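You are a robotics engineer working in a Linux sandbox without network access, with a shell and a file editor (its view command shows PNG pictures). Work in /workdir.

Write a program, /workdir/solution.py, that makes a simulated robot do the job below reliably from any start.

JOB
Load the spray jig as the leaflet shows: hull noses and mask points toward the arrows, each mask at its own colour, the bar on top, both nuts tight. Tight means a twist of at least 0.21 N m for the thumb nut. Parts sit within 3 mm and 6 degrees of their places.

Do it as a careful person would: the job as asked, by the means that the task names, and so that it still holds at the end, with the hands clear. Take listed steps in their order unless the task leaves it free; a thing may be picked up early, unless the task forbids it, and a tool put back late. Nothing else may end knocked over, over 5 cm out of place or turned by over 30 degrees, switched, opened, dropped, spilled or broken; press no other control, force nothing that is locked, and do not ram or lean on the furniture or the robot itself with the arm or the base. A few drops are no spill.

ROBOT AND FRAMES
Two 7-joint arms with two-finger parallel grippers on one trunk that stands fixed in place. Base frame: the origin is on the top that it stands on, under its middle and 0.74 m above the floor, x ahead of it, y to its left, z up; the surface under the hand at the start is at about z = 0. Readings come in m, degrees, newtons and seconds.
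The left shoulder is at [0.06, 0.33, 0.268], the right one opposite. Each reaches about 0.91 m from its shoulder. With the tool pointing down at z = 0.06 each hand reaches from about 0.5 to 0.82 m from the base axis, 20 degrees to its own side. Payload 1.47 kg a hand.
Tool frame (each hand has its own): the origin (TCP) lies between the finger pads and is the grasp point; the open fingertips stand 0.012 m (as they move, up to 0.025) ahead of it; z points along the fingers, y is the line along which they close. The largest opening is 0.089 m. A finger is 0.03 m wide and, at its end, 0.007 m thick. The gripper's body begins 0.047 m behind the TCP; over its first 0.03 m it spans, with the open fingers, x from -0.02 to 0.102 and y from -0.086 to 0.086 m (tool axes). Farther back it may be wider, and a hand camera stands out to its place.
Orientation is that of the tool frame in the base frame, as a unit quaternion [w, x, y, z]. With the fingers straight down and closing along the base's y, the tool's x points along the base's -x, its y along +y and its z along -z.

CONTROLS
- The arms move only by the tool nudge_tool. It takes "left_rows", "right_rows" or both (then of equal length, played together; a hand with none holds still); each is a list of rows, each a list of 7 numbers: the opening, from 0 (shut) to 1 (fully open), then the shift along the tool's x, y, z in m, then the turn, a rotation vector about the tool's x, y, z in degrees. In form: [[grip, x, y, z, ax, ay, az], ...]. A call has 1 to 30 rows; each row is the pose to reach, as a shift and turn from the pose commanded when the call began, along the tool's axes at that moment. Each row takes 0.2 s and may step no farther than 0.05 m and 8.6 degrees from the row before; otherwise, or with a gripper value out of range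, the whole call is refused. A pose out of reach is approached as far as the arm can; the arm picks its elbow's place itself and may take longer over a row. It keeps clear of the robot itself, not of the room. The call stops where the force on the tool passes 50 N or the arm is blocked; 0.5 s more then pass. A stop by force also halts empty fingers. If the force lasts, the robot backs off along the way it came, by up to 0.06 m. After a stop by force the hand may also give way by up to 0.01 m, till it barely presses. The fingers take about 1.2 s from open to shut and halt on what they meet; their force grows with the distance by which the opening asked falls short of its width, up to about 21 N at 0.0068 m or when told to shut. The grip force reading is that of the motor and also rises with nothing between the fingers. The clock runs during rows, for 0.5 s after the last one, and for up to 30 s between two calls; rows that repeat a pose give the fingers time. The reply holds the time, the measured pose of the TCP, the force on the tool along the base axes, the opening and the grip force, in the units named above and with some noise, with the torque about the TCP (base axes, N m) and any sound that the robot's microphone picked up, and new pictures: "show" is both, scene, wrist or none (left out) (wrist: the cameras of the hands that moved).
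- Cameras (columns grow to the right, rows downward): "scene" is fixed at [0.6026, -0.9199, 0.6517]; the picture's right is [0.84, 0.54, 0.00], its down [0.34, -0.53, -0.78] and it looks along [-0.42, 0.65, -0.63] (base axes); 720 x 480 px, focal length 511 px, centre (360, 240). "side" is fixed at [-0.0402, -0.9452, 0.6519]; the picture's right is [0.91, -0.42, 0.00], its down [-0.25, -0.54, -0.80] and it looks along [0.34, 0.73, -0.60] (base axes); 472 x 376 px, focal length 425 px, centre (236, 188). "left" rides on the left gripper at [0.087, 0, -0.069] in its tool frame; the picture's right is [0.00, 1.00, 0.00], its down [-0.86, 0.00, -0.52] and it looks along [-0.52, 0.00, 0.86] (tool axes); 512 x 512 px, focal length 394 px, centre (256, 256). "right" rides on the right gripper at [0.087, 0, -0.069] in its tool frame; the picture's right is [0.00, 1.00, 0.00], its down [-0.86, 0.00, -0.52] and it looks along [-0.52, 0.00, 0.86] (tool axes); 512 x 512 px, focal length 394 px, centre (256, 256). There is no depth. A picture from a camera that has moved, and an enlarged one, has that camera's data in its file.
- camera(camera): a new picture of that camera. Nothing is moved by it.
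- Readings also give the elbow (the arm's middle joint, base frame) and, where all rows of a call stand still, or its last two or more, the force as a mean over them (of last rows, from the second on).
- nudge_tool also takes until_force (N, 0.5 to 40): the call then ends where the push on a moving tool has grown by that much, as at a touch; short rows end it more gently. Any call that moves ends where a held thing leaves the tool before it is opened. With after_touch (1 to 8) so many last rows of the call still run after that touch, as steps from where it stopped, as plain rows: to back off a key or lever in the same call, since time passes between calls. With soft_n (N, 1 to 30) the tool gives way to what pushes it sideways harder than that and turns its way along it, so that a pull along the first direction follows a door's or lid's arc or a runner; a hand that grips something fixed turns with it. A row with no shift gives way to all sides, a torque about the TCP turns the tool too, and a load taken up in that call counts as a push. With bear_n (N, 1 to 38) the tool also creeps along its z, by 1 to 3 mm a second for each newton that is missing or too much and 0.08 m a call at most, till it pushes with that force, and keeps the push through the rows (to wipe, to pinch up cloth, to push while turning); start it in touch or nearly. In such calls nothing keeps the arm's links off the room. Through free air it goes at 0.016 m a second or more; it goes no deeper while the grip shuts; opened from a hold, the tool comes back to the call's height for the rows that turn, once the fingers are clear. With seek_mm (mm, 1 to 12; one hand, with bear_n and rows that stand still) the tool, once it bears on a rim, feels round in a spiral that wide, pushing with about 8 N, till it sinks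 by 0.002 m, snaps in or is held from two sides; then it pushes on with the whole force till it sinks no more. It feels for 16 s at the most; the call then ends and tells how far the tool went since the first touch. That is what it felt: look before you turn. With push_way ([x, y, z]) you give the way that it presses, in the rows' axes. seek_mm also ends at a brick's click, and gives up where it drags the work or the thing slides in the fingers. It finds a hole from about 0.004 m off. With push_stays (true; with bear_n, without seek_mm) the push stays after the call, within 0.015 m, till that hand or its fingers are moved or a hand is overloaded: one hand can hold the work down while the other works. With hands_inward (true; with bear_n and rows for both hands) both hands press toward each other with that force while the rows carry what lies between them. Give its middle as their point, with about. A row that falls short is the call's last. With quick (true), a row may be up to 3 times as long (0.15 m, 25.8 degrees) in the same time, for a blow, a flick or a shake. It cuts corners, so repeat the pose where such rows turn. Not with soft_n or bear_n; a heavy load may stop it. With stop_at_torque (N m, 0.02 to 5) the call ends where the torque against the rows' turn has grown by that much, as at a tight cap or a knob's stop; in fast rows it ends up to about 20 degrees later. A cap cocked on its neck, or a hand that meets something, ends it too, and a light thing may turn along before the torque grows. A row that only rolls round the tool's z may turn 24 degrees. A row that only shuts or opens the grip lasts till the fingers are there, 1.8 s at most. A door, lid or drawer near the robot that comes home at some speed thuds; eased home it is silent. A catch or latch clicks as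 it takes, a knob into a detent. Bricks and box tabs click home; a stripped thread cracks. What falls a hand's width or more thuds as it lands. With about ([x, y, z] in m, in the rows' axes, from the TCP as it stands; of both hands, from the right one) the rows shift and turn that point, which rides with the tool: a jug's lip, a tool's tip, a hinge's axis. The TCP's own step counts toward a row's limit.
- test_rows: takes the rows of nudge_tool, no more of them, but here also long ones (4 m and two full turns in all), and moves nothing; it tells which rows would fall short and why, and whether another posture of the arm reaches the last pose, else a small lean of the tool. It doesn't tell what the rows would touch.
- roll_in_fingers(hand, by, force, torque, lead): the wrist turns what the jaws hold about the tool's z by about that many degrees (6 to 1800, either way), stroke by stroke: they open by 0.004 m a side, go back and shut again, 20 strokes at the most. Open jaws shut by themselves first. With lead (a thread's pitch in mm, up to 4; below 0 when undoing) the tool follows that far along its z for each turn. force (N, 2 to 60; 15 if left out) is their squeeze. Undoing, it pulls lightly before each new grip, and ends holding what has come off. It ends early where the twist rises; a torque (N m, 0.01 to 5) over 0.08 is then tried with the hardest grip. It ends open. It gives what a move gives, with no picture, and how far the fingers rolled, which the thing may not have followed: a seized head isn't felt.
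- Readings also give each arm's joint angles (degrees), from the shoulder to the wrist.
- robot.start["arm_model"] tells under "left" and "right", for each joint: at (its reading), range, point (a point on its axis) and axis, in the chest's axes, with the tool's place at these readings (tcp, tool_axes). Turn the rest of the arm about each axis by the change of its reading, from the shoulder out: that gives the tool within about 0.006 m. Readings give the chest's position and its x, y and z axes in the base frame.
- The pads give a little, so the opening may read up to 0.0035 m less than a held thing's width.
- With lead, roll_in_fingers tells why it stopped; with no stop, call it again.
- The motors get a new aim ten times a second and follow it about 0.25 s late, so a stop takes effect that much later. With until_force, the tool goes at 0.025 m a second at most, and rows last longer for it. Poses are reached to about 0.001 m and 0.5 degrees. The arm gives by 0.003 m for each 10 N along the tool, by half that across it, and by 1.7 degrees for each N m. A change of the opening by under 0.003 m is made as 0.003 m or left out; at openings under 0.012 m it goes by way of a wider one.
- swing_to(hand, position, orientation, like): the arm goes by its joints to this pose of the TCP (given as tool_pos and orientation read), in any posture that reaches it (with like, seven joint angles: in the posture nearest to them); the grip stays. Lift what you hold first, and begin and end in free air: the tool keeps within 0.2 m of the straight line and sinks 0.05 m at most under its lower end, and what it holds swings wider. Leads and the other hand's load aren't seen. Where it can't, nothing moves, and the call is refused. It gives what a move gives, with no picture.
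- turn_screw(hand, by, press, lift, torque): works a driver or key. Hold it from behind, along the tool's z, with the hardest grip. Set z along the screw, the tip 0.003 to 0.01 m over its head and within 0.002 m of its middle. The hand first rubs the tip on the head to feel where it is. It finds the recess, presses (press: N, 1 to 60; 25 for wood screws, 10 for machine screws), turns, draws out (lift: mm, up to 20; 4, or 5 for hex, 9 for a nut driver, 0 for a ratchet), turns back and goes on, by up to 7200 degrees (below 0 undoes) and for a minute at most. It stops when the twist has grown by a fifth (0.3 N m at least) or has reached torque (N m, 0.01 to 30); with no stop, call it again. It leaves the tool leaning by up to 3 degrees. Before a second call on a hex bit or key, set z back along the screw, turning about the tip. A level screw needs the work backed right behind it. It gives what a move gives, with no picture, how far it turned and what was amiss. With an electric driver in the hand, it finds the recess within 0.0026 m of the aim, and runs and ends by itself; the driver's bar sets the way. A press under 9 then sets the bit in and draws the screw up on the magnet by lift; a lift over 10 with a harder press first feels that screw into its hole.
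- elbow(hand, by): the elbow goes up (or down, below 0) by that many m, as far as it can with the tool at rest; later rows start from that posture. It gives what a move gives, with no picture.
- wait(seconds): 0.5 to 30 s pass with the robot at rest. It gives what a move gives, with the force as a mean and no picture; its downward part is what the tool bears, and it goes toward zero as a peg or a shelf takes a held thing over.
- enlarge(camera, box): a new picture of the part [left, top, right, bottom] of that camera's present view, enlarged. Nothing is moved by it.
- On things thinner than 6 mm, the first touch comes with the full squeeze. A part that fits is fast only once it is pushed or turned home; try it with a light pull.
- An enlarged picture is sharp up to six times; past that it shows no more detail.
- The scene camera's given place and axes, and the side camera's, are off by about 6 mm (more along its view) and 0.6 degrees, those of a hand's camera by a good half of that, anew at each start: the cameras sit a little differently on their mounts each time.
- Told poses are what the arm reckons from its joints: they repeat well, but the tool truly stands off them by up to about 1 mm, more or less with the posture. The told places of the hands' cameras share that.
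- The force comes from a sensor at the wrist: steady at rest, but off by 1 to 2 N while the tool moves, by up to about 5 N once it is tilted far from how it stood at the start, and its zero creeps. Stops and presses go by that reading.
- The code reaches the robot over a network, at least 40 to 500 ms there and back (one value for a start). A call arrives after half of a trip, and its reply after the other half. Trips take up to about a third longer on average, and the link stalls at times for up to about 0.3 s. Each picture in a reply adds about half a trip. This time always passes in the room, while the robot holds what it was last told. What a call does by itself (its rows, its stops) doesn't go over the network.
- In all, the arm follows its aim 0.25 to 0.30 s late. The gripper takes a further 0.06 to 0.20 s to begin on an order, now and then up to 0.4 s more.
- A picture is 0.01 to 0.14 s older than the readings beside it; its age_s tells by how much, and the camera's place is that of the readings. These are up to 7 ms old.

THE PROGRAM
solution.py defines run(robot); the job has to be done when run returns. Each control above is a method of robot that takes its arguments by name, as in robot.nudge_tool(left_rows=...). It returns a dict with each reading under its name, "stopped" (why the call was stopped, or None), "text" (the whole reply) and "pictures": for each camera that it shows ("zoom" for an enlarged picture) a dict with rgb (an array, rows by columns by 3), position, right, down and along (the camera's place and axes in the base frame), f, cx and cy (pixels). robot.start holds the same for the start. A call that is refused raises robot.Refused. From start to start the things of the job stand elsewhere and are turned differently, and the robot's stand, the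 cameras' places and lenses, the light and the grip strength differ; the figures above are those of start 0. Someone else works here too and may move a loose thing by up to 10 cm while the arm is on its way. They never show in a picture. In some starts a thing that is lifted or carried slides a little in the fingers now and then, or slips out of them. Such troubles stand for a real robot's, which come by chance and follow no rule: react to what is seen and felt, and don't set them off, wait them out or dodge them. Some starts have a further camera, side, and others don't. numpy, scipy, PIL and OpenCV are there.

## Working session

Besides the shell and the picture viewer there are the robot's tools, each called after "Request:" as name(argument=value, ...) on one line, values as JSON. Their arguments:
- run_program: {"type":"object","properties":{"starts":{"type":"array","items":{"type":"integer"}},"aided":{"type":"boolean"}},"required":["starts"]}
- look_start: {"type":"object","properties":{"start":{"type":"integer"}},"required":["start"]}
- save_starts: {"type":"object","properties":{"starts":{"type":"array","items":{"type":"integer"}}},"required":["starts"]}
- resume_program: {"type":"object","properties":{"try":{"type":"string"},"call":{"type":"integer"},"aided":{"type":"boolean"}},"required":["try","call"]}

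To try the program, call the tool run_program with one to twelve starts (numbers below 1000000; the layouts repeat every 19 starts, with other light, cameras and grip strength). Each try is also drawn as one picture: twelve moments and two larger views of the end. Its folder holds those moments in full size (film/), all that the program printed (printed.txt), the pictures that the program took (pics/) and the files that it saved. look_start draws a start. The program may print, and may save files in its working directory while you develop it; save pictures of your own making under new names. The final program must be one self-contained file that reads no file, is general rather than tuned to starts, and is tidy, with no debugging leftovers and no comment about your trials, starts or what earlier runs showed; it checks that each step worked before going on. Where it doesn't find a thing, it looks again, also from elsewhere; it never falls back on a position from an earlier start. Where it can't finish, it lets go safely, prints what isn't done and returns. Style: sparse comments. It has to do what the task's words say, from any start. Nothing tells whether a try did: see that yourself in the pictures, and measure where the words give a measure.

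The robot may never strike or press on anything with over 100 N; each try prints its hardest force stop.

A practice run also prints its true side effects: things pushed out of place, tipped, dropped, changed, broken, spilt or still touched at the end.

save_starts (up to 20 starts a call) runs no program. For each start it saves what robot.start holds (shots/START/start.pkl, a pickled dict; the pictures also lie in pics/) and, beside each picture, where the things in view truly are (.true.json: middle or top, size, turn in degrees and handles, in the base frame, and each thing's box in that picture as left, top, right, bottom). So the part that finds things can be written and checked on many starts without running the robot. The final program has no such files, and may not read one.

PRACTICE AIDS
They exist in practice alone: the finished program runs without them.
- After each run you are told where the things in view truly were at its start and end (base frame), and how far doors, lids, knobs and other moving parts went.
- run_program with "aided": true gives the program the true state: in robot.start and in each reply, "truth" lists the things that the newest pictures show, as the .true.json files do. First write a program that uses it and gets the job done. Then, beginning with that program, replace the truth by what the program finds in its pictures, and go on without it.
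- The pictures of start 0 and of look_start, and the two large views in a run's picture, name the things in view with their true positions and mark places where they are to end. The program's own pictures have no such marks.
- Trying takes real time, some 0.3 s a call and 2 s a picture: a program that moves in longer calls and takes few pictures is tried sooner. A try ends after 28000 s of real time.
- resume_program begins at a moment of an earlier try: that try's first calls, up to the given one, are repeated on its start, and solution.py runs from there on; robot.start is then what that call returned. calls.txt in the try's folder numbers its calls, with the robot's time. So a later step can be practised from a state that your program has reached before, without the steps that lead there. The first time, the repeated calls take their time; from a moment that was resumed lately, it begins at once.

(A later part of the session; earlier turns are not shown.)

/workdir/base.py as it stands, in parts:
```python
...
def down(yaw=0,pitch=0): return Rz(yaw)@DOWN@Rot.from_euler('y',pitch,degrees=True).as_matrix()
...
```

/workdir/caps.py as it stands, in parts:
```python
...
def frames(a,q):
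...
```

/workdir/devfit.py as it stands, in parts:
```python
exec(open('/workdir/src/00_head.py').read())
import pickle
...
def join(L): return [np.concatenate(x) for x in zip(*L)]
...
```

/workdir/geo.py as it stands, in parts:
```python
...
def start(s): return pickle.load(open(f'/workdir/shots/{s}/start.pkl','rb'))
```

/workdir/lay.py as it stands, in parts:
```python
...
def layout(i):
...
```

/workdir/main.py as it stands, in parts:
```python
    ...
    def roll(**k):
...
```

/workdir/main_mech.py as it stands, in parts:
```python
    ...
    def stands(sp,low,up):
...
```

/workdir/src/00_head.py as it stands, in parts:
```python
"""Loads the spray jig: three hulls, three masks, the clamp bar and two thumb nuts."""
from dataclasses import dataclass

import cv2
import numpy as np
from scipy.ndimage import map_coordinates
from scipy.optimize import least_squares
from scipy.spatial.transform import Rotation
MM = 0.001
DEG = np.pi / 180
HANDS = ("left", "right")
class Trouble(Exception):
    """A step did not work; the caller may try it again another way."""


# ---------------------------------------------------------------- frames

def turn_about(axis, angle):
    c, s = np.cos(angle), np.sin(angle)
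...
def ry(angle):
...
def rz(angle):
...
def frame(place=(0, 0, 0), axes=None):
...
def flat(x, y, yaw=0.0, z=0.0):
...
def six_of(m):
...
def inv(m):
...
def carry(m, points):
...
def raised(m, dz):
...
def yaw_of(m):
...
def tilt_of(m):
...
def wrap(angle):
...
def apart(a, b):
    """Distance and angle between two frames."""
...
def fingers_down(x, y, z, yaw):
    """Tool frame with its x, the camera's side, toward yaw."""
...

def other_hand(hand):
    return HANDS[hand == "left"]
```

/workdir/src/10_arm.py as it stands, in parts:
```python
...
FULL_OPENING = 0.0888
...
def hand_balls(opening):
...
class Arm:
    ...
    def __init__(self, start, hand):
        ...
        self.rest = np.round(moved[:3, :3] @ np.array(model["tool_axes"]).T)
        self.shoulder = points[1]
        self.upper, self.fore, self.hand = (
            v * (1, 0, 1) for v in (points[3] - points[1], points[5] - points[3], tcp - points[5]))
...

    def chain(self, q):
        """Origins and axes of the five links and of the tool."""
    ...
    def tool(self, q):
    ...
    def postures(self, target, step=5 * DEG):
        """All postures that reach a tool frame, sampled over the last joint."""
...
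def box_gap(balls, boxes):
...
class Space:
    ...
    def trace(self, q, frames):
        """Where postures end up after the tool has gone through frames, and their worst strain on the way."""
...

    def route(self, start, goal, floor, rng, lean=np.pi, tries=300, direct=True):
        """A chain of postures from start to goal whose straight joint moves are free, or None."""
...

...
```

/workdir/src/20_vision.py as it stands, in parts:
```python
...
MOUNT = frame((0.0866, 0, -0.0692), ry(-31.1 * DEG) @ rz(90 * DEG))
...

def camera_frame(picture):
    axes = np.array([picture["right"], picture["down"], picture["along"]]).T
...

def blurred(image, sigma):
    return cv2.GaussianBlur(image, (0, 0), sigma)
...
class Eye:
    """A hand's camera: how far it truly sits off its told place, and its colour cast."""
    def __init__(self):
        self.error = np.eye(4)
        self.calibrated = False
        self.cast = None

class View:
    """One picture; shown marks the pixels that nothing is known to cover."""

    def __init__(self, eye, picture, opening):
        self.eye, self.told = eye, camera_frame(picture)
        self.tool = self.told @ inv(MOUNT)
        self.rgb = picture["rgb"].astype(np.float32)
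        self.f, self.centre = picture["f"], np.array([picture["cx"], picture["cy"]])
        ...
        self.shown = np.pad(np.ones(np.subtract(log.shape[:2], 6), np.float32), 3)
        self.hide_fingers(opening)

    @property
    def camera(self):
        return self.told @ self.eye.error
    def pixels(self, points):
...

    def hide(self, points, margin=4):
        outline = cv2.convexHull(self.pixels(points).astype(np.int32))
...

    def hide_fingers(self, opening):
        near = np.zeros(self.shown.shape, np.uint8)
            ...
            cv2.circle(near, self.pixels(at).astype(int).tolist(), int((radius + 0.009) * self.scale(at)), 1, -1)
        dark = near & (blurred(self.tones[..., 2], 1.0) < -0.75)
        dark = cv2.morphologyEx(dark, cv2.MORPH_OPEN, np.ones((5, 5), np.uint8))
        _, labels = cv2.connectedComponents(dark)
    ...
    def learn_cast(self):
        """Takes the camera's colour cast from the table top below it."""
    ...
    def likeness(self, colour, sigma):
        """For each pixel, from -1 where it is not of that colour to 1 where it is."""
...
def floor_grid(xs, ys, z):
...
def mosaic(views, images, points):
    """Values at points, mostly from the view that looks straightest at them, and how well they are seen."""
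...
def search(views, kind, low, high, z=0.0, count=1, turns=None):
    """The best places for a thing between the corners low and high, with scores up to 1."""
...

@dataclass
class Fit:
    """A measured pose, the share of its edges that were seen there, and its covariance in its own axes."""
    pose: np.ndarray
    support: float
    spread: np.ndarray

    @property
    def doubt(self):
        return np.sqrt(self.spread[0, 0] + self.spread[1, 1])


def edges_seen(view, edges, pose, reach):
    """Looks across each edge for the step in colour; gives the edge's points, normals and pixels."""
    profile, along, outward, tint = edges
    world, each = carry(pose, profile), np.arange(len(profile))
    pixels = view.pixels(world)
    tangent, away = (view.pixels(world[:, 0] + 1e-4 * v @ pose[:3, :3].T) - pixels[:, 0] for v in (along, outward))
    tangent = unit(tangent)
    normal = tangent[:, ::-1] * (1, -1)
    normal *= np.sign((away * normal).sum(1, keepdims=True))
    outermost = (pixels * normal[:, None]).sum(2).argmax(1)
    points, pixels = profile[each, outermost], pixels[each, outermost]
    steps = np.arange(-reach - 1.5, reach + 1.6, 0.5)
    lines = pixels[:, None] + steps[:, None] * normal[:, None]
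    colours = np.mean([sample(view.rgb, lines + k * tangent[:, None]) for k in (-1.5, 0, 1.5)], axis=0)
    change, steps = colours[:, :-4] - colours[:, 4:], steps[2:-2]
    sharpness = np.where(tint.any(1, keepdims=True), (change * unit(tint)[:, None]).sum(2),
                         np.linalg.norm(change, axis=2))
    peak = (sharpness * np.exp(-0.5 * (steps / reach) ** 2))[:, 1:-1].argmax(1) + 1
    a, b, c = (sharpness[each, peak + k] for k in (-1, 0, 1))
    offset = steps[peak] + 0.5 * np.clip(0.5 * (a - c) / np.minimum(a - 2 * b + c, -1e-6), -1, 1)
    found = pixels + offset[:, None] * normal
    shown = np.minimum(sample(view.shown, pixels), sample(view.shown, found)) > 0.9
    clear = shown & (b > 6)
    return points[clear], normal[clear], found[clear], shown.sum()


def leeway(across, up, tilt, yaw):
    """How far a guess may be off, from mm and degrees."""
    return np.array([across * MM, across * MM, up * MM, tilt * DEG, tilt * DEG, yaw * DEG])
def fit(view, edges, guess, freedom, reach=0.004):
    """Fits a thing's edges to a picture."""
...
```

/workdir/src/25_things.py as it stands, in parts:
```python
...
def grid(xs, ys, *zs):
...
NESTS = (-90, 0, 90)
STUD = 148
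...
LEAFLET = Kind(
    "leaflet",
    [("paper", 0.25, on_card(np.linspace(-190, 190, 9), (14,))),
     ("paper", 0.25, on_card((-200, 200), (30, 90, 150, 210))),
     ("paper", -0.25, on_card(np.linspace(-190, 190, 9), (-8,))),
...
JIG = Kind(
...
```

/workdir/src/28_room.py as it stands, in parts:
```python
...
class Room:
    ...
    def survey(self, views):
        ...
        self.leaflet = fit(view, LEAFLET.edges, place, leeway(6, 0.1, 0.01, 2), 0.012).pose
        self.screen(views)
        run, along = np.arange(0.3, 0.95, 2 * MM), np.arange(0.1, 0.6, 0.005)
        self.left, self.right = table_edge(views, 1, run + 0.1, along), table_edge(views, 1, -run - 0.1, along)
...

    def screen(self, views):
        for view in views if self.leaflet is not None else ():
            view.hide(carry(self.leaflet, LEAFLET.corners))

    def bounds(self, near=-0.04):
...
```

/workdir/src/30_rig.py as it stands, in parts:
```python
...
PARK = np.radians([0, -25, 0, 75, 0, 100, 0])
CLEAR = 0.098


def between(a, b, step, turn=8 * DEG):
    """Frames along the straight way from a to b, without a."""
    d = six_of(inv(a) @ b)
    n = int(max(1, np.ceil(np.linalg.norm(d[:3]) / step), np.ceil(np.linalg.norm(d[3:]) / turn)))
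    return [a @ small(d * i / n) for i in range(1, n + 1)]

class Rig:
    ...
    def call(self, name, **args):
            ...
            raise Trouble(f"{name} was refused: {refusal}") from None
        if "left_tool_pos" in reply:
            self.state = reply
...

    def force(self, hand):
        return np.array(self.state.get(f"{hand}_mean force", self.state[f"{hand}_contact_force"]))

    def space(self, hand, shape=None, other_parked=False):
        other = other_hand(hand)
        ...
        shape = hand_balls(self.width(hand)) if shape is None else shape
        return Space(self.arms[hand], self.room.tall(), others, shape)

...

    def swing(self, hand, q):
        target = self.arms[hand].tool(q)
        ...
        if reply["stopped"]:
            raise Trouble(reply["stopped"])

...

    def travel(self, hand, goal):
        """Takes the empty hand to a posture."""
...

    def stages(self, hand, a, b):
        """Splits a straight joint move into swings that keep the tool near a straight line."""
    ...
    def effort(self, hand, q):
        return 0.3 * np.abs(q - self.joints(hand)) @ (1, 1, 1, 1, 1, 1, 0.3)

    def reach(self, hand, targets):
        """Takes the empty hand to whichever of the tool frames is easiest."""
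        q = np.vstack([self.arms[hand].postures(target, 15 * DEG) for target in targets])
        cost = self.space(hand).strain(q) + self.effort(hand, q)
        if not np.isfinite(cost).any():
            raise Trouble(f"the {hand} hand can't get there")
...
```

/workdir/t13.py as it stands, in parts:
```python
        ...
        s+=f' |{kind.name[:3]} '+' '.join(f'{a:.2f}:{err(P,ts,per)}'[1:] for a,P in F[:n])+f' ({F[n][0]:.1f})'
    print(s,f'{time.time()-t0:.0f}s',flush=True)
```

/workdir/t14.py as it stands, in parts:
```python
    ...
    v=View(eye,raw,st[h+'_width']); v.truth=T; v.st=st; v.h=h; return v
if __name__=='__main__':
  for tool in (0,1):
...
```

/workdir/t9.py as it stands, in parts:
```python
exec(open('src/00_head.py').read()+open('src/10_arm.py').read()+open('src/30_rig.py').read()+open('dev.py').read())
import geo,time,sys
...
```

View /workdir/v/a.png

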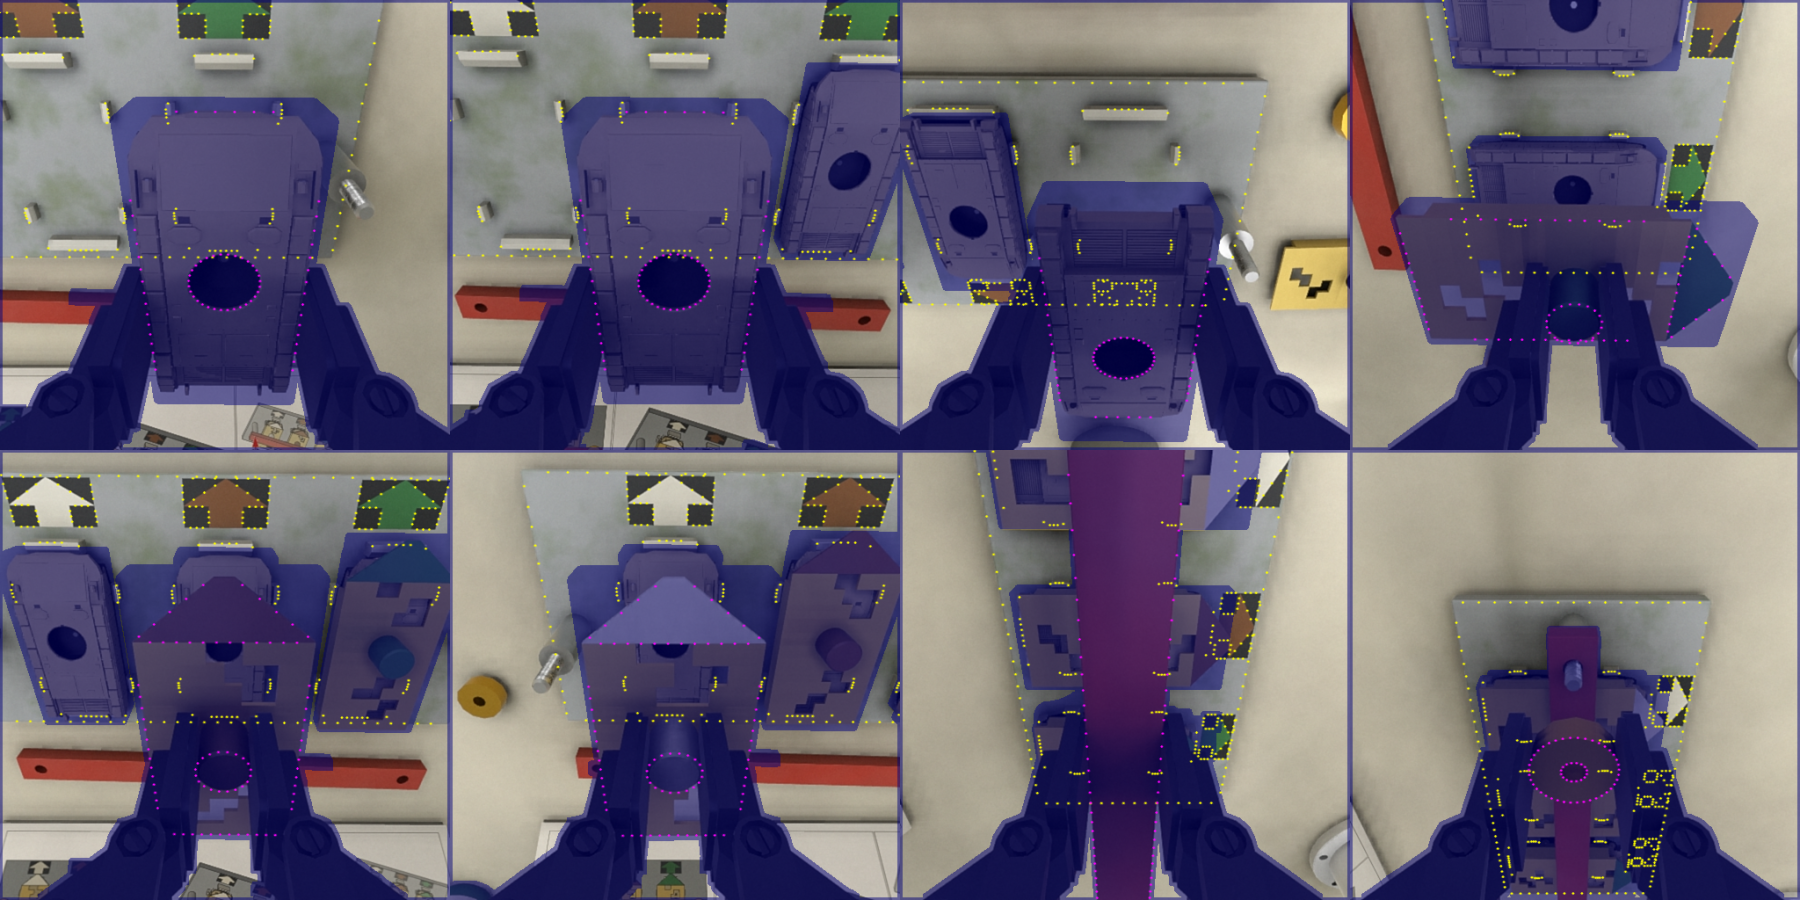

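```bash
cd /workdir && python3 - <<'E'
s=open('src/20_vision.py').read()
s=s.replace('''        dark = near & (blurred(self.tones[..., 2], 1.0) < -0.75)
''','''        red, blue, light = blurred(self.tones, 1.5).transpose(2, 0, 1)
        dark = near & (light < -0.75) & (np.abs(red) < 0.17) & (blue > -0.27)
''')
s=s.replace('''    def __init__(self, eye, picture, opening):
        self.eye, self.told = eye, camera_frame(picture)
        self.tool = self.told @ inv(MOUNT)
''','''    def __init__(self, eye, picture, tcp, opening):
        axes = Rotation.from_matrix(np.array([picture["right"], picture["down"], picture["along"]]).T).as_matrix()
        self.eye, self.tool = eye, frame(tcp, axes @ MOUNT[:3, :3].T)
        self.told = self.tool @ MOUNT
''')
i=s.index('def camera_frame'); j=s.index('def blurred'); s=s[:i]+s[j:]
s=s.replace("        self.calibrated = False\n","")
s=s.replace('''        self.hide_fingers(opening)
''','''        self.hide_fingers(opening)
        if eye.cast is None:
            self.learn_cast()
''')
s=s.replace('''    def hide_fingers(''','''    def without(self, outlines):
        """This view with what lies within the outlines left out."""
        view = copy(self)
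        view.shown = self.shown.copy()
        for points in outlines:
            corners = cv2.convexHull(self.pixels(points).astype(np.int32))
            cv2.fillConvexPoly(view.shown, corners, 0)
            cv2.polylines(view.shown, [corners], True, 0, 6)
        return view

    def hide_fingers(''')
i=s.index('    def hide(self'); j=s.index('    def without'); s=s[:i]+s[j:]
open('src/20_vision.py','w').write(s)
s=open('src/00_head.py').read()
s=s.replace("from dataclasses import dataclass\n","from copy import copy\nfrom dataclasses import dataclass\n").replace("from scipy.ndimage import map_coordinates\n","").replace("\n\n\n\ndef other_hand","\n\n\ndef other_hand")
open('src/00_head.py','w').write(s)
s=open('src/25_things.py').read()
s=s.replace("11.3","11").replace("-17.7","-18")
s+='''

@dataclass
class Handling:
    """How a part is held and put in place."""
    grips: list
    width: float
    opening: float
    release: float
    depth: float
    trials: tuple
    peek: float = 0.0


def grip_at(x, z, yaw, pitch=0):
    return frame((x * MM, 0, z * MM), ry(pitch * DEG)) @ fingers_down(0, 0, 0, yaw * DEG)


# Grips are tool frames in the part's frame, each with a cost; trials are the aims tried in turn, in mm.
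AROUND = ((0, 0), (0, 0), (1.2, 0), (-1.2, 0), (0, 1.2), (0, -1.2))
BY_SIDES = Handling(
    [(cost + abs(pitch) / 5, grip_at(x, 31.8 + abs(pitch) / 6, yaw, pitch)) for pitch in (0, -18, 18)
     for x, cost in ((-14, 0), (4, 0.5), (20, 1.5), (-32, 1.5)) for yaw in (0, 180)],
    0.0497, 0.066, 0.056, 0.011, AROUND)
BY_KNOB = Handling([(0.5 * (yaw % 90 > 0), grip_at(0, 39.3, yaw)) for yaw in range(0, 360, 45)],
                   0.018, 0.042, 0.03, 0.011, AROUND)
BY_MIDDLE = Handling([(0, grip_at(0, 26.5, yaw)) for yaw in (0, 180)], 0.024, 0.044, 0.036, 0.027,
                     tuple((x, 0) for x in (0, 0, 3, -3, 6, -6)), 0.1)
BY_RIM = Handling([(0, grip_at(0, 27.1, yaw)) for yaw in range(0, 360, 60)], 0.0297, 0.05, 0.044, 0.008, AROUND)


class Part:
    """A thing to load: its pose if known, the tool's frame in it while held, its pose in the jig once in place."""

    def __init__(self, kind, handling):
        self.kind, self.handling = kind, handling
        self.pose = self.grip = self.seat = None

    def outline(self):
        return carry(self.pose, self.kind.corners)

    def balls(self, grip):
        """Balls that cover it, in the tool's frame."""
        low, high = self.kind.corners.min(0), self.kind.corners.max(0)
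        xs, ys = (np.linspace(a + 0.009, b - 0.009, int((b - a) / 0.03) + 2) for a, b in zip(low[:2], high[:2]))
        centres = carry(inv(grip), floor_grid(xs, ys, 0.011).reshape(-1, 3))
        return np.c_[centres, np.full(len(centres), 0.013)]
'''
open('src/25_things.py','w').write(s)
s=open('src/28_room.py').read()
s=s.replace("        self.screen(views)\n","        views = [view.without(self.screen()) for view in views]\n")
s=s.replace('''    def screen(self, views):
        for view in views if self.leaflet is not None else ():
            view.hide(carry(self.leaflet, LEAFLET.corners))
''','''    def screen(self):
        return [carry(self.leaflet, LEAFLET.corners)]

    def open_at(self, point):
        """Whether a loose thing could lie there."""
        low, high = self.bounds()
        x, y, _ = carry(inv(self.leaflet), point)
        return np.all(low < point[:2]) and np.all(point[:2] < high) and not (0 < x < 0.19 and abs(y) < 0.21)
''')
open('src/28_room.py','w').write(s)

s=open('src/10_arm.py').read()
s=s.replace('''    def route(self''','''    def stands(self, frames):
        """Postures at the first frame from which the tool can go through the rest, where they end, their strain."""
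        q = self.arm.postures(frames[0], 10 * DEG)
        ends, worst = self.trace(q, frames)
        return q[worst < np.inf], ends[worst < np.inf], worst[worst < np.inf]

    def route(self''')
open('src/10_arm.py','w').write(s)

s=open('src/30_rig.py').read()
s=s.replace('''    def force(self, hand):
        return np.array(self.state.get(f"{hand}_mean force", self.state[f"{hand}_contact_force"]))

    def space(self, hand, shape=None, other_parked=False):''','''    def picture(self, hand):
        reply = self.call("nudge_tool", **{f"{hand}_rows": [[self.grip[hand], 0, 0, 0, 0, 0, 0]]}, show="wrist")
        return reply["pictures"][hand]

    def space(self, hand, shape=None, boxes=(), other_parked=False):''')
s=s.replace("self.room.tall(), others, shape)","self.room.tall() + list(boxes), others, shape)")
i=s.index('    def travel('); j=s.index('    def stages(')
s=s[:i]+'''    def travel(self, hand, goal, load=None):
        """Takes the hand to a posture; a load, given as balls, is kept level."""
        if load is None:
            self.rise(hand)
        shape = hand_balls(self.width(hand)) if load is None else np.vstack([hand_balls(self.width(hand)), load])
        reason = f"no free way for the {hand} arm"
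        for attempt in range(4):
            if np.abs(goal - self.joints(hand)).max() < 3 * DEG:
                return
            path = self.space(hand, shape).route(self.joints(hand), goal, FLOOR, self.rng,
                                                 np.pi if load is None else LEVEL, direct=attempt == 0)
            if path is None:
                continue
            try:
                for a, b in zip(path, path[1:]):
                    for q in self.stages(hand, a, b):
                        self.swing(hand, q)
                        if np.abs(q - self.joints(hand)).max() > 25 * DEG:
                            raise Trouble(f"the {hand} arm took another posture")
                return
            except Halt:
                raise
            except Trouble as trouble:
                reason = str(trouble)
        raise Trouble(reason)

'''+s[j:]
s=s.replace('''            raise Trouble(reply["stopped"])''','''            raise Halt(reply["stopped"])''')
s=s.replace("CLEAR = 0.098\n","CLEAR, FLOOR = 0.098, 0.088\nLEVEL = 20 * DEG\nTRAVEL = np.array([1, 1, 1, 1, 1, 1, 0.4])\n")
s=s.replace("@ (1, 1, 1, 1, 1, 1, 0.3)","@ TRAVEL")
s=s.replace('''        """Takes the empty hand to whichever of the tool frames is easiest."""
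''','''        """Takes the empty hand to whichever of the tool frames is easiest; tells which."""
''')
s=s.replace('''        q = np.vstack([self.arms[hand].postures(target, 15 * DEG) for target in targets])
        cost = self.space(hand).strain(q) + self.effort(hand, q)
''','''        q = np.vstack([self.arms[hand].postures(target, 15 * DEG) for target in targets])
        cost = self.space(hand).strain(q) + self.effort(hand, q)
''').replace("easiest; tells which.","easiest.")
open('src/30_rig.py','w').write(s)
s=open('src/00_head.py').read()
s=s.replace('''another way."""
''','''another way."""


class Halt(Trouble):
    """The robot stopped a move by itself."""
''')
open('src/00_head.py','w').write(s)
E
cat > src/40_job.py <<'E'

# ---------------------------------------------------------------- the job

HOVER, NEAR = 0.105, 0.04
BAR_TOP, NUT_REST = 0.0685, 0.076
PITCH = 1.25
TWISTS = (0.3, 0.3, 0.27, 0.25, 0.235)


@dataclass
class Plan:
    """A way to move a part: the postures are those over it, after the lift, and over its goal."""
    cost: float
    hand: str
    grip: np.ndarray
    goal: int
    over: np.ndarray
    lifted: np.ndarray
    arrived: np.ndarray


def hover_over(goal, part):
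    return raised(goal, max(HOVER - goal[2, 3], part.handling.depth + 0.035))


def descent(goal, part, grip):
    return between(hover_over(goal, part) @ grip, goal @ grip, 0.035, first=True)


def approach(part, grip):
    """Tool frames for the first look at a part, for the last look, and for taking it."""
    low = part.pose @ grip
    aside = frame(part.handling.peek * low[:3, 0] * (1, 1, 0))
    return aside @ raised(low, HOVER), raised(low, NEAR), low


def looking_down(x, y, z, yaws):
    return [frame((x, y, z), rz(yaw) @ np.diag([1.0, -1.0, -1.0])) @ inv(MOUNT) for yaw in yaws]


def distinct(plans, count):
    """The cheapest plans that differ from each other."""
    kept = []
    for plan in sorted(plans, key=lambda p: p.cost):
        if len(kept) < count and all(np.abs(np.r_[plan.lifted - k.lifted, plan.arrived - k.arrived]).max() > 25 * DEG
                                     for k in kept):
            kept.append(plan)
    return kept


class Job:
    def __init__(self, robot):
        self.room = Room()
        self.rig = Rig(robot, self.room)
        self.eyes = {hand: Eye() for hand in HANDS}
        self.hulls = [Part(HULL, BY_SIDES) for _ in NESTS]
        self.masks = {colour: Part(kind, BY_KNOB) for colour, kind in MASKS.items()}
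        self.bar = Part(BAR, BY_MIDDLE)
        self.nuts = [Part(NUT, BY_RIM) for _ in range(2)]
        self.parts = [self.bar, *self.masks.values(), *self.hulls, *self.nuts]
        self.jig = None
        self.nest_of = {}
        self.tight = []
        self.held = None

    def do(self):
        self.persist(self.survey)
        for hand in HANDS:
            self.persist(self.calibrate, hand)
        for hull in sorted(self.hulls, key=self.elbow_room):
            self.persist(self.load, hull, [flat(0, y * MM, 0, 0.014) for y in NESTS if not self.at(self.hulls, y)])
        for colour, mask in self.masks.items():
            hull, = self.at(self.hulls, self.nest_of[colour])
            self.persist(self.load, mask, [flat(0.6 * hull.seat[0, 3], hull.seat[1, 3], 0, 0.0275)])
        self.persist(self.load, self.bar, [flat(0, 0, yaw * DEG, 0.0565) for yaw in (-90, 90)])
        for nut in self.nuts:
            studs = [y for y in (-STUD, STUD) if not self.at(self.nuts, y)]
            self.persist(self.load, nut, [flat(0, y * MM, yaw * DEG, NUT_REST) for y in studs for yaw in (0, 90, 180, 270)])
            self.persist(self.tighten, nut)

    def persist(self, step, *args, attempts=8):
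        for attempt in range(attempts):
            try:
                return step(*args, attempt=attempt)
            except Trouble as trouble:
                print(f"{step.__name__}: {trouble}")
                self.let_go()
        raise Trouble(f"{step.__name__} failed {attempts} times")

    def at(self, parts, y):
        return [part for part in parts if part.seat is not None and abs(part.seat[1, 3] - y * MM) < 0.02]

    def elbow_room(self, part):
        if part.pose is None:
            return np.inf
        return min(np.linalg.norm((part.pose[:3, 3] - arm.shoulder)[:2]) for arm in self.rig.arms.values())

    def undone(self):
        return ([f"{part.kind.name} not in place" for part in self.parts if part.seat is None]
                + ["nut not tight" for nut in self.nuts if nut.seat is not None and nut not in self.tight])

    # ------------------------------------------------------------ looking

    def look(self, hand):
        picture = self.rig.picture(hand)
        return View(self.eyes[hand], picture, self.rig.tool(hand)[:3, 3], self.rig.width(hand))

    def withdraw(self):
        for hand in sorted(HANDS, key=lambda hand: -abs(self.rig.tool(hand)[1, 3])):
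            self.rig.park(hand)

    def overview(self):
        """Pictures from high above, with the jaws open and shut so as to see past them."""
        self.withdraw()
        views = []
        for hand in HANDS:
            for opening in (FULL_OPENING, 0.0):
                self.rig.jaws(hand, opening)
                views.append(self.look(hand))
        return views

    def vantages(self):
        """Closer views over the whole table, one after the other."""
        low, high = self.room.bounds(0.0)
        for y in np.linspace(high[1] - 0.12, low[1] + 0.12, 5):
            hand = HANDS[bool(y < 0)]
            self.rig.park(other_hand(hand))
            for x in (0.18, high[0] - 0.14):
                try:
                    self.rig.jaws(hand, FULL_OPENING)
                    self.rig.reach(hand, looking_down(x, y, 0.5, np.arange(0, 360, 30) * DEG))
                except Trouble:
                    continue
                yield [self.look(hand)]

    def survey(self, attempt):
        views = self.overview()
        self.room.survey(views)
        for seen in chain([views], self.vantages()):
            score, place = search([v.without(self.room.screen()) for v in seen], JIG, *self.room.bounds())[0]
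            if score > 0.65:
                self.jig = place
                return self.take_stock(views)
        raise Trouble("the jig isn't in sight")

    def take_stock(self, views, heights=(0.0,)):
        """Finds the parts whose poses aren't known."""
        for part in self.parts:
            if part.pose is None:
                self.spot(part, [v.without(self.room.screen()) for v in views], *self.room.bounds(), heights)

    def others(self, part):
        return [other.outline() for other in self.parts if other is not part and other.pose is not None]

    def spot(self, part, views, low, high, heights=(0.0,)):
        views = [view.without(self.others(part)) for view in views]
        found = [one for z in heights for one in search(views, part.kind, low, high, z, 2)]
        score, pose = max((one for one in found if self.room.open_at(one[1][:3, 3])), key=lambda one: one[0],
                          default=(0, None))
        part.pose = pose if score > (0.86 if part.kind is NUT else 0.66) else None
        return part.pose is not None

    def find(self, part):
        """Looks for a part over the whole table, then from elsewhere."""
        for other in self.parts:
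            if other.seat is None:
                other.pose = None
        self.take_stock(self.overview())
        if part.pose is None:
            for views in self.vantages():
                self.take_stock(views, (0.0, 0.02))
                if part.pose is not None:
                    return
            raise Trouble(f"the {part.kind.name} isn't in sight")

    def calibrate(self, hand, attempt):
        """Looks at the empty jig from several sides, to learn the camera's mount and the nests' colours."""
        self.rig.park(other_hand(hand))
        self.rig.jaws(hand, FULL_OPENING)
        views, places = [], []
        first = yaw_of(self.rig.tool(hand)) + attempt * 25 * DEG
        for turn, z in ((-100, 0.2), (-20, 0.13), (20, 0.21), (100, 0.15), (180, 0.19)):
            yaws = first + (turn + np.array([0, -20, 20])) * DEG
            try:
                self.rig.reach(hand, [fingers_down(*self.jig[:2, 3], z, yaw) @ flat(-0.01, 0) for yaw in yaws])
            except Trouble:
                continue
            views.append(self.look(hand))
            middle, yaw = self.jig[:2, 3], yaw_of(self.jig)
            places.append(search(views[-1:], JIG, middle - 0.03, middle + 0.03, turns=(yaw - 0.08, yaw + 0.08))[0][1])
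        self.jig = calibrate(views, JIG, places)
        arrows = np.stack([carry(self.jig, grid((62, 66, 70, 74), (y - 4, y, y + 4), 14.2)) for y in NESTS])
        match = {colour: np.multiply(*mosaic(views, [v.likeness(colour, 1.5) for v in views], arrows)).mean(1)
                 for colour in MASKS}
        self.nest_of = {colour: NESTS[match[colour].argmax()] for colour in MASKS}
        if len(set(self.nest_of.values())) < len(NESTS):
            raise Trouble("the arrows' colours are unclear")

    def see_jig(self, view):
        view = view.without(self.others(None))
        seen = fit(view, JIG.edges, self.jig, leeway(1.0, 0.5, 0.1, 0.5), 0.002)
        if seen.support < 0.6:
            seen = max(seen, fit(view, JIG.edges, self.jig, leeway(5, 0.5, 0.1, 3), 0.008), key=lambda f: f.support)
        if seen.support < 0.45:
            raise Trouble("the jig isn't where it was")
        self.jig = flat(*seen.pose[:2, 3], yaw_of(seen.pose), seen.pose[2, 3])
        for part in self.parts:
            if part.seat is not None:
                part.pose = self.jig @ part.seat

    def see_loose(self, view, part):
        """Finds a part near where it was last seen and measures it."""
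        last = part.pose
        if not self.spot(part, [view], last[:2, 3] - 0.13, last[:2, 3] + 0.13, (last[2, 3],)):
            raise Trouble(f"the {part.kind.name} isn't where it was")
        if abs(wrap(yaw_of(part.pose) - yaw_of(last))) > np.pi / 2 and part.kind is BAR:
            part.pose = part.pose @ flat(0, 0, np.pi)
        seen = fit(view, part.kind.edges, part.pose, leeway(3, 0.5, 0.3, 6 * (part.kind is not NUT) + 0.01))
        if seen.support < 0.5:
            part.pose = None
            raise Trouble(f"the {part.kind.name} doesn't lie as expected")
        part.pose = seen.pose if tilt_of(seen.pose) > 2 * DEG else flat(*seen.pose[:2, 3], yaw_of(seen.pose), last[2, 3])

    def see_held(self, view, part):
        """Measures how a part sits in the fingers."""
        guess = view.tool @ inv(part.grip)
        turn = 0.01 if part.kind is NUT else 1
        seen = fit(view, part.kind.edges, guess, leeway(1.5, 0.7, 0.7, 2 * turn), 0.003)
        if seen.support < 0.7:
            loose = fit(view, part.kind.edges, guess, leeway(5, 4, 6, 8 * turn), 0.007)
            seen = loose if loose.support > seen.support + 0.1 else seen
        if seen.support < 0.5:
            raise Trouble(f"the {part.kind.name} has shifted in the fingers")
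        part.pose, part.grip = seen.pose, inv(seen.pose) @ view.tool

    # ------------------------------------------------------------ planning

    def clutter(self, part):
        """Boxes round the low things that the fingers must miss when they take a part."""
        boxes = [box(other.pose, other.kind.corners) for other in self.parts
                 if other is not part and other.pose is not None and other.seat is None]
        x, y, _ = carry(inv(self.jig), part.pose[:3, 3])
        if abs(x) > 0.08 or abs(y) > 0.165:
            boxes += [box(self.jig, grid((-73, 83), (-164, 164), 0, 14)), box(self.jig, grid((-61, 58), (-120, 120), 40)),
                      *(box(self.jig, grid((-10, 10), (y - 10, y + 10), 0, 84)) for y in (-STUD, STUD))]
        return boxes

    def laden(self, hand, part, grip):
        return self.rig.space(hand, np.vstack([hand_balls(part.handling.width), part.balls(grip)]), other_parked=True)

    def options(self, hand, part, grip, goals, over, lifted, cost):
        plans = []
        for n, goal in enumerate(goals):
            arrived, _, strain = self.laden(hand, part, grip).stands(descent(goal, part, grip))
            total = cost[:, None] + strain + 0.8 * np.abs(lifted[:, None] - arrived) @ TRAVEL
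            for i, j in zip(*np.unravel_index(np.argsort(total, None)[:60], total.shape)):
                plans.append(Plan(total[i, j], hand, grip, n, over[i], lifted[i], arrived[j]))
        return plans

    def feasible(self, part, plans, count, tries):
        for plan in distinct(plans, count):
            if self.laden(plan.hand, part, plan.grip).route(plan.lifted, plan.arrived, FLOOR, self.rig.rng, LEVEL, tries):
                return plan
        return None

    def plan(self, part, goals, attempt):
        """Chooses the hand, the grip and the goal for a part."""
        shape, clutter = hand_balls(part.handling.opening), self.clutter(part)
        for thorough in (False, True):
            plans = []
            for cost, grip in part.handling.grips:
                if not thorough and any(plan.cost < cost + 4 for plan in plans) and cost:
                    continue
                first, last, low = approach(part, grip)
                way = between(first, last, 0.04, first=True) + [low, last, raised(low, HOVER)]
                for hand in HANDS:
                    over, lifted, strain = self.rig.space(hand, shape, clutter, True).stands(way)
                    strain = strain + cost + 0.5 * self.rig.effort(hand, over) + self.rig.rng.uniform(0, 0.7 * attempt)
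                    if len(over):
                        plans += self.options(hand, part, grip, goals, over, lifted, strain)
            plan = self.feasible(part, plans, 25, 0) or thorough and self.feasible(part, plans, 8, 150)
            if plan:
                return plan
        return None

    def clearings(self, part):
        """Free places on the table, within easy reach, where a part can be put down and taken anew."""
        spots = floor_grid(np.arange(0.22, 0.52, 0.03), np.arange(-0.42, 0.45, 0.03), 0.02).reshape(-1, 3)
        boxes = self.room.tall() + self.clutter(part) + [box(self.jig, JIG.corners)]
        gap = box_gap(np.c_[spots, np.zeros(len(spots))][:, None], boxes)
        usable = (gap > 0.085) & (np.linalg.norm(spots - part.pose[:3, 3], axis=1) > 0.08)
        spots = sorted(spots[usable], key=lambda spot: np.hypot(spot[0] - 0.4, spot[1] - 0.5 * part.pose[1, 3]))
        return [flat(x, y, yaw * DEG) for x, y, _ in spots[:9:3] for yaw in (0, 90, 180, 270)]

    # ------------------------------------------------------------ handling

    def load(self, part, seats, attempt):
        if part.pose is None or attempt in (3, 6):
            self.find(part)
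        plan = self.plan(part, [self.jig @ seat for seat in seats], attempt)
        if plan is None:
            self.relay(part, attempt)
            raise Trouble(f"the {part.kind.name} had to be put down on the way")
        hand, seat = plan.hand, seats[plan.goal]
        self.take(part, plan)
        self.convey(hand, part, self.jig @ seat)
        self.insert(hand, part, seat)
        self.check_seat(hand, part, seat)

    def relay(self, part, attempt):
        goals = self.clearings(part)
        plan = self.plan(part, goals, attempt)
        if plan is None:
            raise Trouble(f"the {part.kind.name} is out of reach")
        self.take(part, plan)
        self.held = (plan.hand, part, goals[plan.goal])

    def take(self, part, plan):
        rig, hand, name = self.rig, plan.hand, part.kind.name
        rig.park(other_hand(hand))
        rig.rise(hand)
        rig.jaws(hand, part.handling.opening)
        rig.travel(hand, plan.over)
        planned = part.pose
        self.see_loose(self.look(hand), part)
        distance, angle = apart(planned, part.pose)
        if distance > 0.016 or angle > 12 * DEG:
            raise Trouble(f"the {name} lies elsewhere")
        _, last, low = approach(part, plan.grip)
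        rig.glide(hand, raised(low, HOVER), last)
        view = self.look(hand)
        if fit(view, part.kind.edges, part.pose, leeway(0.8, 0.5, 0.3, 0.8), 0.002).support < 0.5:
            self.see_loose(view, part)
            raise Trouble(f"the {name} has been moved")
        rig.settle(hand, last)
        if rig.feel(hand, low, 5) > 2 * MM:
            raise Trouble(f"the fingers met something above the {name}")
        rig.settle(hand, low, 0.8 * MM)
        if abs(rig.jaws(hand, 0.0) - part.handling.width) > 2.5 * MM:
            rig.jaws(hand, part.handling.opening)
            raise Trouble(f"the grip on the {name} is wrong")
        part.grip, self.held = plan.grip, (hand, part, part.pose)
        rig.glide(hand, raised(low, HOVER))
        self.see_held(self.look(hand), part)

    def convey(self, hand, part, goal):
        here = self.rig.joints(hand)[None]
        plans = self.options(hand, part, part.grip, [goal], here, here, np.zeros(1))
        plan = self.feasible(part, plans, 12, 0) or self.feasible(part, plans, 6, 300)
        if plan is None:
            raise Trouble(f"no way to carry the {part.kind.name}")
        self.rig.travel(hand, plan.arrived, part.balls(part.grip))

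    def insert(self, hand, part, seat):
        """Aims by the pictures and lowers the part by touch, till it goes all the way down."""
        rig, how = self.rig, part.handling
        for x, y in how.trials:
            rig.glide(hand, hover_over(self.jig @ seat, part) @ part.grip)
            view = self.look(hand)
            self.see_held(view, part)
            self.see_jig(view)
            goal = self.jig @ seat @ flat(x * MM, y * MM)
            above = raised(goal, how.depth + 0.01)
            rig.glide(hand, above @ part.grip)
            self.see_held(self.look(hand), part)
            rig.settle(hand, above @ part.grip, 0.4 * MM, 0.2 * DEG)
            height = rig.feel(hand, raised(goal, -0.004) @ part.grip, 5, 0.0025) - 0.004
            self.check_hold(hand, part)
            if height < 0.003:
                part.pose, self.held = self.jig @ seat, None
                rig.jaws(hand, how.release)
                return
            print(f"the {part.kind.name} stopped {height / MM:.0f} mm above its place")
            rig.glide(hand, raised(rig.tool(hand), 0.012))
        raise Trouble(f"the {part.kind.name} doesn't go in")

    def check_hold(self, hand, part):
        if self.rig.width(hand) < part.handling.width - 0.006:
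            raise Trouble(f"the {part.kind.name} slipped out")

    def check_seat(self, hand, part, seat):
        self.rig.glide(hand, raised(self.rig.tool(hand), 0.085))
        view = self.look(hand)
        self.see_jig(view)
        near = [other.outline() for other in self.parts if other.seat is not None and other.seat[2, 3] > seat[2, 3]]
        seen = fit(view.without(near), part.kind.edges, self.jig @ seat, leeway(1.5, 1.5, 1, 2 * (part.kind is not NUT) + 0.01))
        off = six_of(inv(self.jig @ seat) @ seen.pose)
        print(part.kind.name, round(seen.support, 2), np.round(off[:3] / MM, 1), np.round(off[3:] / DEG, 1))
        part.pose = seen.pose
        if seen.support < 0.5 or np.hypot(*off[:2]) > 2.2 * MM or off[2] > 3 * MM or np.abs(off[3:]).max() > 3 * DEG:
            raise Trouble(f"the {part.kind.name} doesn't sit right")
        part.seat = seat @ flat(*off[:2]) if part.kind is HULL else seat

    def let_go(self):
        """Puts down what is still held, and lifts the hands clear."""
        for _ in range(3):
            try:
                if self.held:
                    self.put_down(*self.held)
                for hand in HANDS:
                    self.rig.rise(hand)
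                return
            except Trouble as trouble:
                print(f"letting go: {trouble}")

    def put_down(self, hand, part, place):
        rig = self.rig
        if rig.width(hand) < part.handling.width - 0.006:
            part.pose = self.held = None
            return
        bottom = carry(rig.tool(hand) @ inv(part.grip), part.kind.corners)[:, 2].min()
        if np.linalg.norm((rig.tool(hand) @ inv(part.grip) - place)[:2, 3]) > 0.03:
            rig.glide(hand, raised(rig.tool(hand), max(0, HOVER - bottom)))
            self.convey(hand, part, place)
        if rig.tool(hand)[2, 3] > (raised(place, 0.05) @ part.grip)[2, 3]:
            rig.glide(hand, raised(place, 0.05) @ part.grip)
        rig.feel(hand, raised(place, -0.006) @ part.grip, 4, 0.003)
        rig.jaws(hand, part.handling.opening)
        part.pose, self.held = place, None

    # ------------------------------------------------------------ the nuts

    def rolling_stand(self, nut):
        """The hand, posture and tool frame that leave the most room to roll a nut."""
        best = (np.inf,)
        for hand in HANDS:
            space = self.rig.space(hand, hand_balls(BY_RIM.release), other_parked=True)
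            for yaw in np.arange(0, 360, 45):
                low = flat(*nut.pose[:2, 3], z=nut.pose[2, 3]) @ grip_at(0, 27.1, yaw)
                turns = np.r_[30:91:30, 60:-91:-30] * DEG
                over, _, strain = space.stands([raised(low, 0.07), raised(low, 0.03), low, *(low @ flat(0, 0, t) for t in turns)])
                cost = strain + 0.5 * self.rig.effort(hand, over) + 0.5 * over[:, 6] ** 2
                if len(cost) and cost.min() < best[0]:
                    best = (cost.min(), hand, over[cost.argmin()], yaw)
        if best[0] == np.inf:
            raise Trouble("no room to turn the nut")
        return best[1:]

    def see_nut(self, hand, nut):
        """Measures how high a nut stands on its stud."""
        view = self.look(hand)
        self.see_jig(view)
        fits = [fit(view, NUT.edges, raised(nut.pose, dz), leeway(0.4, 3, 0.3, 0.01), 0.003) for dz in (0, -0.004, 0.004)]
        seen = max(fits, key=lambda f: f.support)
        if seen.support < 0.45:
            raise Trouble("the nut isn't seen on its stud")
        height = (inv(self.jig) @ seen.pose)[2, 3]
        nut.seat = flat(*nut.seat[:2, 3], z=float(np.clip(height, BAR_TOP, NUT_REST + 0.002)))
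        nut.pose = self.jig @ nut.seat
        print('nut', round(seen.support, 2), round(height / MM, 1))
        return height

    def tighten(self, nut, attempt):
        rig = self.rig
        hand, over, yaw = self.rolling_stand(nut)
        rig.park(other_hand(hand))
        rig.rise(hand)
        rig.jaws(hand, BY_RIM.release)
        rig.travel(hand, over)
        self.see_nut(hand, nut)

        def hold(height):
            return flat(*nut.pose[:2, 3], z=max(height, BAR_TOP)) @ grip_at(0, 27.1, yaw)

        height = nut.pose[2, 3]
        rig.glide(hand, raised(hold(height), 0.02))
        if rig.feel(hand, hold(height), 5) > 2 * MM:
            raise Trouble("the fingers met something above the nut")
        twists, tight = list(TWISTS), False
        while twists and not tight:
            rig.settle(hand, hold(height), 0.4 * MM)
            twist = twists.pop(0) if height < BAR_TOP - MM else twists[0]
            reply = rig.roll(hand, 540, PITCH, twist)
            print(twist, reply["fingers rolled"], reply["stopped"], np.degrees(rig.joints(hand)).round())
            height -= reply["fingers rolled"] / 360 * PITCH * MM
            tight = "torque asked" in (reply["stopped"] or "")
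            if reply["stopped"] and not tight:
                break
            rig.turn_back(hand, hold(height))
        rig.glide(hand, raised(rig.tool(hand), 0.07))
        nut.seat[2, 3] = max(height, BAR_TOP)
        if self.see_nut(hand, nut) > BAR_TOP + 2.5 * MM:
            raise Trouble("the nut hasn't gone down")
        if not tight:
            raise Trouble("the nut's twist stayed too low")
        self.tight.append(nut)


def run(robot):
    job = Job(robot)
    try:
        job.do()
    except Trouble as trouble:
        print(f"Giving up: {trouble}")
    job.let_go()
    try:
        job.withdraw()
    except Trouble as trouble:
        print(f"The hands stay just above the work: {trouble}")
    print("Not done: " + ", ".join(job.undone()) if job.undone() else "The jig is loaded and both nuts are tight.")
E
python3 - <<'E'
s=open('/workdir/src/30_rig.py').read()
s=s.replace('''def between(a, b, step, turn=8 * DEG):
    """Frames along the straight way from a to b, without a."""''','''def between(a, b, step, turn=8 * DEG, first=False):
    """Frames along the straight way from a to b."""''').replace("for i in range(1, n + 1)]","for i in range(0 if first else 1, n + 1)]")
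s=s.replace('''    def swing(self''','''    def roll(self, hand, degrees, pitch, twist):
        reply = self.call("roll_in_fingers", hand=hand, by=degrees, lead=pitch, torque=twist, force=30)
        self.aim[hand], self.grip[hand] = self.tool(hand), self.width(hand) / FULL_OPENING
        return reply

    def turn_back(self, hand, target):
        """Rolls the open hand to a frame on its own axis, the way that unwinds the wrist."""
        angle = yaw_of(inv(self.aim[hand]) @ target)
        wrist = self.joints(hand)[6]
        angle = min((angle, angle - np.sign(angle) * 2 * np.pi), key=lambda a: abs(wrist + a * self.arms[hand].sense))
        self.glide(hand, self.aim[hand] @ flat(0, 0, angle / 2), target)

    def swing(self''')
open('/workdir/src/30_rig.py','w').write(s)
s=open('/workdir/src/10_arm.py').read()
s=s.replace("        self.shoulder = points[1]\n","        self.sense = self.sign[6] * self.rest[2, 2]\n        self.shoulder = points[1]\n")
open('/workdir/src/10_arm.py','w').write(s)
s=open('/workdir/src/00_head.py').read()
s=s.replace("from dataclasses import dataclass\n","from dataclasses import dataclass\nfrom itertools import chain\n")
open('/workdir/src/00_head.py','w').write(s)
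E
cat > t16.py <<'E'
from lib import *
import geo
class R: pass
def overview(i,job):
    L,d=layout(i); V=[]
    for h in HANDS:
        for k in '01':
            raw,st,_=pickle.load(open(d+h+k+'.pkl','rb')); V.append(View(job.eyes[h],raw,st[h+'_tool_pos'],st[h+'_width']))
    return L,V,st
def setup(i):
    r=R(); r.start=geo.start(i); job=Job(r); L,V,st=overview(i,job); job.rig.state=st
    job.overview=lambda:V; job.survey(0); return job,L
if __name__=='__main__':
  jit=float(sys.argv[2]); rng=np.random.default_rng(5)
  for i in range(int(sys.argv[1]),19,2):
    job,L=setup(i); s=f'{i} '; t0=time.time()
    hs=[flat(0,y*MM,0,.014) for y in NESTS]
    todo=[(p,hs) for p in sorted(job.hulls,key=job.elbow_room)]+[(p,[flat(0,y*MM,0,.0275)]) for p,y in zip(job.masks.values(),NESTS)]+[(job.bar,[flat(0,0,a*DEG,.0565) for a in(-90,90)])]
    ns=[flat(0,y*MM,a*DEG,.076) for y in(-148,148) for a in(0,90,180,270)]; todo+=[(p,ns) for p in job.nuts]
    for p,seats in todo:
        if p.pose is None: s+='MISSING '; continue
        if jit and p is not job.bar:
            P0=p.pose
            for _ in range(50):
                p.pose=P0@flat(0,0,an:=rng.uniform(0,7))@flat(jit,0,-an+rng.uniform(-.5,.5)*(p.kind is not NUT))
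                pts=np.c_[p.outline(),np.zeros(8)][None]; 
                if box_gap(pts,job.room.tall()+job.clutter(p)+[box(job.jig,JIG.corners)])[0]>.02 and job.elbow_room(p)>.13 and p.pose[0,3]>.04 and p.pose[1,3]>job.room.right+.06: break
            else: p.pose=P0
        pl=job.plan(p,[job.jig@x for x in seats],0)
        if pl is None:
            pl=job.plan(p,job.clearings(p),0); s+=f'{p.kind.name[0]}:'+('RELAY ' if pl else f'FAIL{p.pose[:2,3]} '); p.pose=None; continue
        s+=f'{p.kind.name[0]}:{pl.hand[0]}{pl.cost:.0f}'+('p' if abs(pl.grip[2,0])>.1 else '')+' '
        p.seat=seats[pl.goal]; p.pose=job.jig@p.seat
        if p.kind is HULL: hs.pop(pl.goal)
        if p.kind is NUT: ns[:]=[x for x in ns if x[1,3]!=p.seat[1,3]]; h,q,y=job.rolling_stand(p); s+=f'{h[0]}{np.degrees(q).round().astype(int).tolist()} '.replace(', ',',')
    print(s,f'{time.time()-t0:.0f}s',flush=True)
E
export OMP_NUM_THREADS=1 OPENBLAS_NUM_THREADS=1; python3 t16.py 0 0 > /tmp/a0 & python3 t16.py 1 0 > /tmp/a1; wait; sort -n /tmp/a0 /tmp/a1
```

```text
0 h:r7 h:r4 h:r5 g:r5 b:r8 w:r4 b:l4 n:r4 r[-1,-38,13,159,10,59,5] n:l4 l[55,-9,-6,137,-1,53,5]  10s
1 h:r7 h:l6 h:l4 g:l7 b:l3 w:r4 b:r4 n:l4 r[46,33,26,83,-15,67,-15] n:r3 r[23,-17,22,143,8,53,-5]  12s
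2 h:l5 h:r10 h:l10 g:RELAY b:r3 w:l4 b:r7 n:l5 r[49,-13,14,140,4,53,15] n:r5 r[71,40,9,69,-6,71,35]  23s
3 h:l10 h:l7 h:l3 g:r4 b:r4 w:l4 b:FAIL[0.39 0.13] n:l6 r[30,-16,27,142,9,53,5] n:r6 r[66,37,9,74,-6,69,-15]  12s
4 h:l7 h:l4 h:l4 g:l9 b:l3 w:l4 b:r4 n:l6 l[48,-10,2,137,0,53,5] n:l5 l[6,-43,-4,162,-3,61,5]  8s
5 h:r4 h:r4 h:l7 g:r7 b:r4 w:r3 b:r5 n:r5 r[0,-39,13,159,10,60,5] n:l3 l[53,-10,-3,137,-1,53,5]  9s
6 h:l10 h:l3 h:l8 g:r5 b:l3 w:l3 b:r4 n:l4 l[57,-10,-8,137,-2,53,5] n:l5 l[7,-44,-7,162,-5,62,5]  13s
7 h:l7 h:l5 h:l3 g:l8 b:r3 w:l4 b:FAIL[0.42 0.17] n:l3 l[51,-11,-1,138,0,53,5] n:l5 l[7,-44,-6,162,-5,61,5]  10s
8 h:l6 h:l5 h:l5 g:r9 b:l3 w:l6 b:FAIL[0.38 0.06] n:l3 r[33,-30,13,154,8,56,-5] n:l4 r[46,21,25,101,-10,60,-15]  13s
9 h:r7 h:l15 h:l9 g:r12 b:l5 w:r11 b:r5 n:l4 l[55,14,18,110,-5,57,-15] n:l6 r[41,7,32,119,-5,55,-15]  14s
10 h:l4 h:FAIL[0.36 0.24] h:l3 g:r3 b:l3 w:r4 b:l7 n:r4 r[45,22,22,99,-9,61,25] n:r5 r[16,-24,23,148,11,55,-15]  12s
11 h:l8p h:l5 h:l4 g:r5 b:l4 w:r3 b:FAIL[0.49 0.15] n:l3 l[34,-14,20,141,6,53,5] n:l6 l[5,-51,-2,166,-2,65,5]  9s
12 h:l8p h:l3 h:l3 g:r5 b:l4 w:r3 b:l5 n:l4 l[-7,-44,5,162,4,61,-5] n:r6 l[55,-12,-6,139,-2,53,5]  8s
13 h:l4 h:l5 h:l3 g:r7 b:l3 w:l5 b:l3 n:l4 r[53,25,20,95,-9,62,-15] n:r4 r[25,-37,32,155,22,60,-5]  9s
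14 h:l11 h:l5 h:l5 g:r5 b:r4 w:r3 b:FAIL[0.37 0.16] n:l4 l[37,-18,18,144,7,53,5] n:r7 r[70,51,7,50,-5,79,-15]  12s
15 h:r9 h:l4 h:l5 g:l9 b:l4 w:r15 b:r4 n:l4 r[31,-15,25,141,8,53,5] n:r5 r[64,38,11,73,-7,70,-15]  10s
16 h:l8p h:l3 h:l5 g:r5 b:l4 w:l3 b:l5 n:l4 l[53,-10,-4,137,-1,53,5] n:l6 l[7,-43,-6,162,-5,61,5]  11s
17 h:l6 h:l5 h:l10 g:l8 b:r5 w:l3 b:r7 n:l8 l[51,-74,-42,164,-41,86,-5] n:l4 l[39,-17,14,143,5,53,5]  10s
18 h:l11p h:l5 h:l3 g:r6 b:l3 w:r4 b:r5 n:l4 l[1,-40,10,160,7,60,5] n:r4 r[50,-8,0,135,0,53,5]  11s
```

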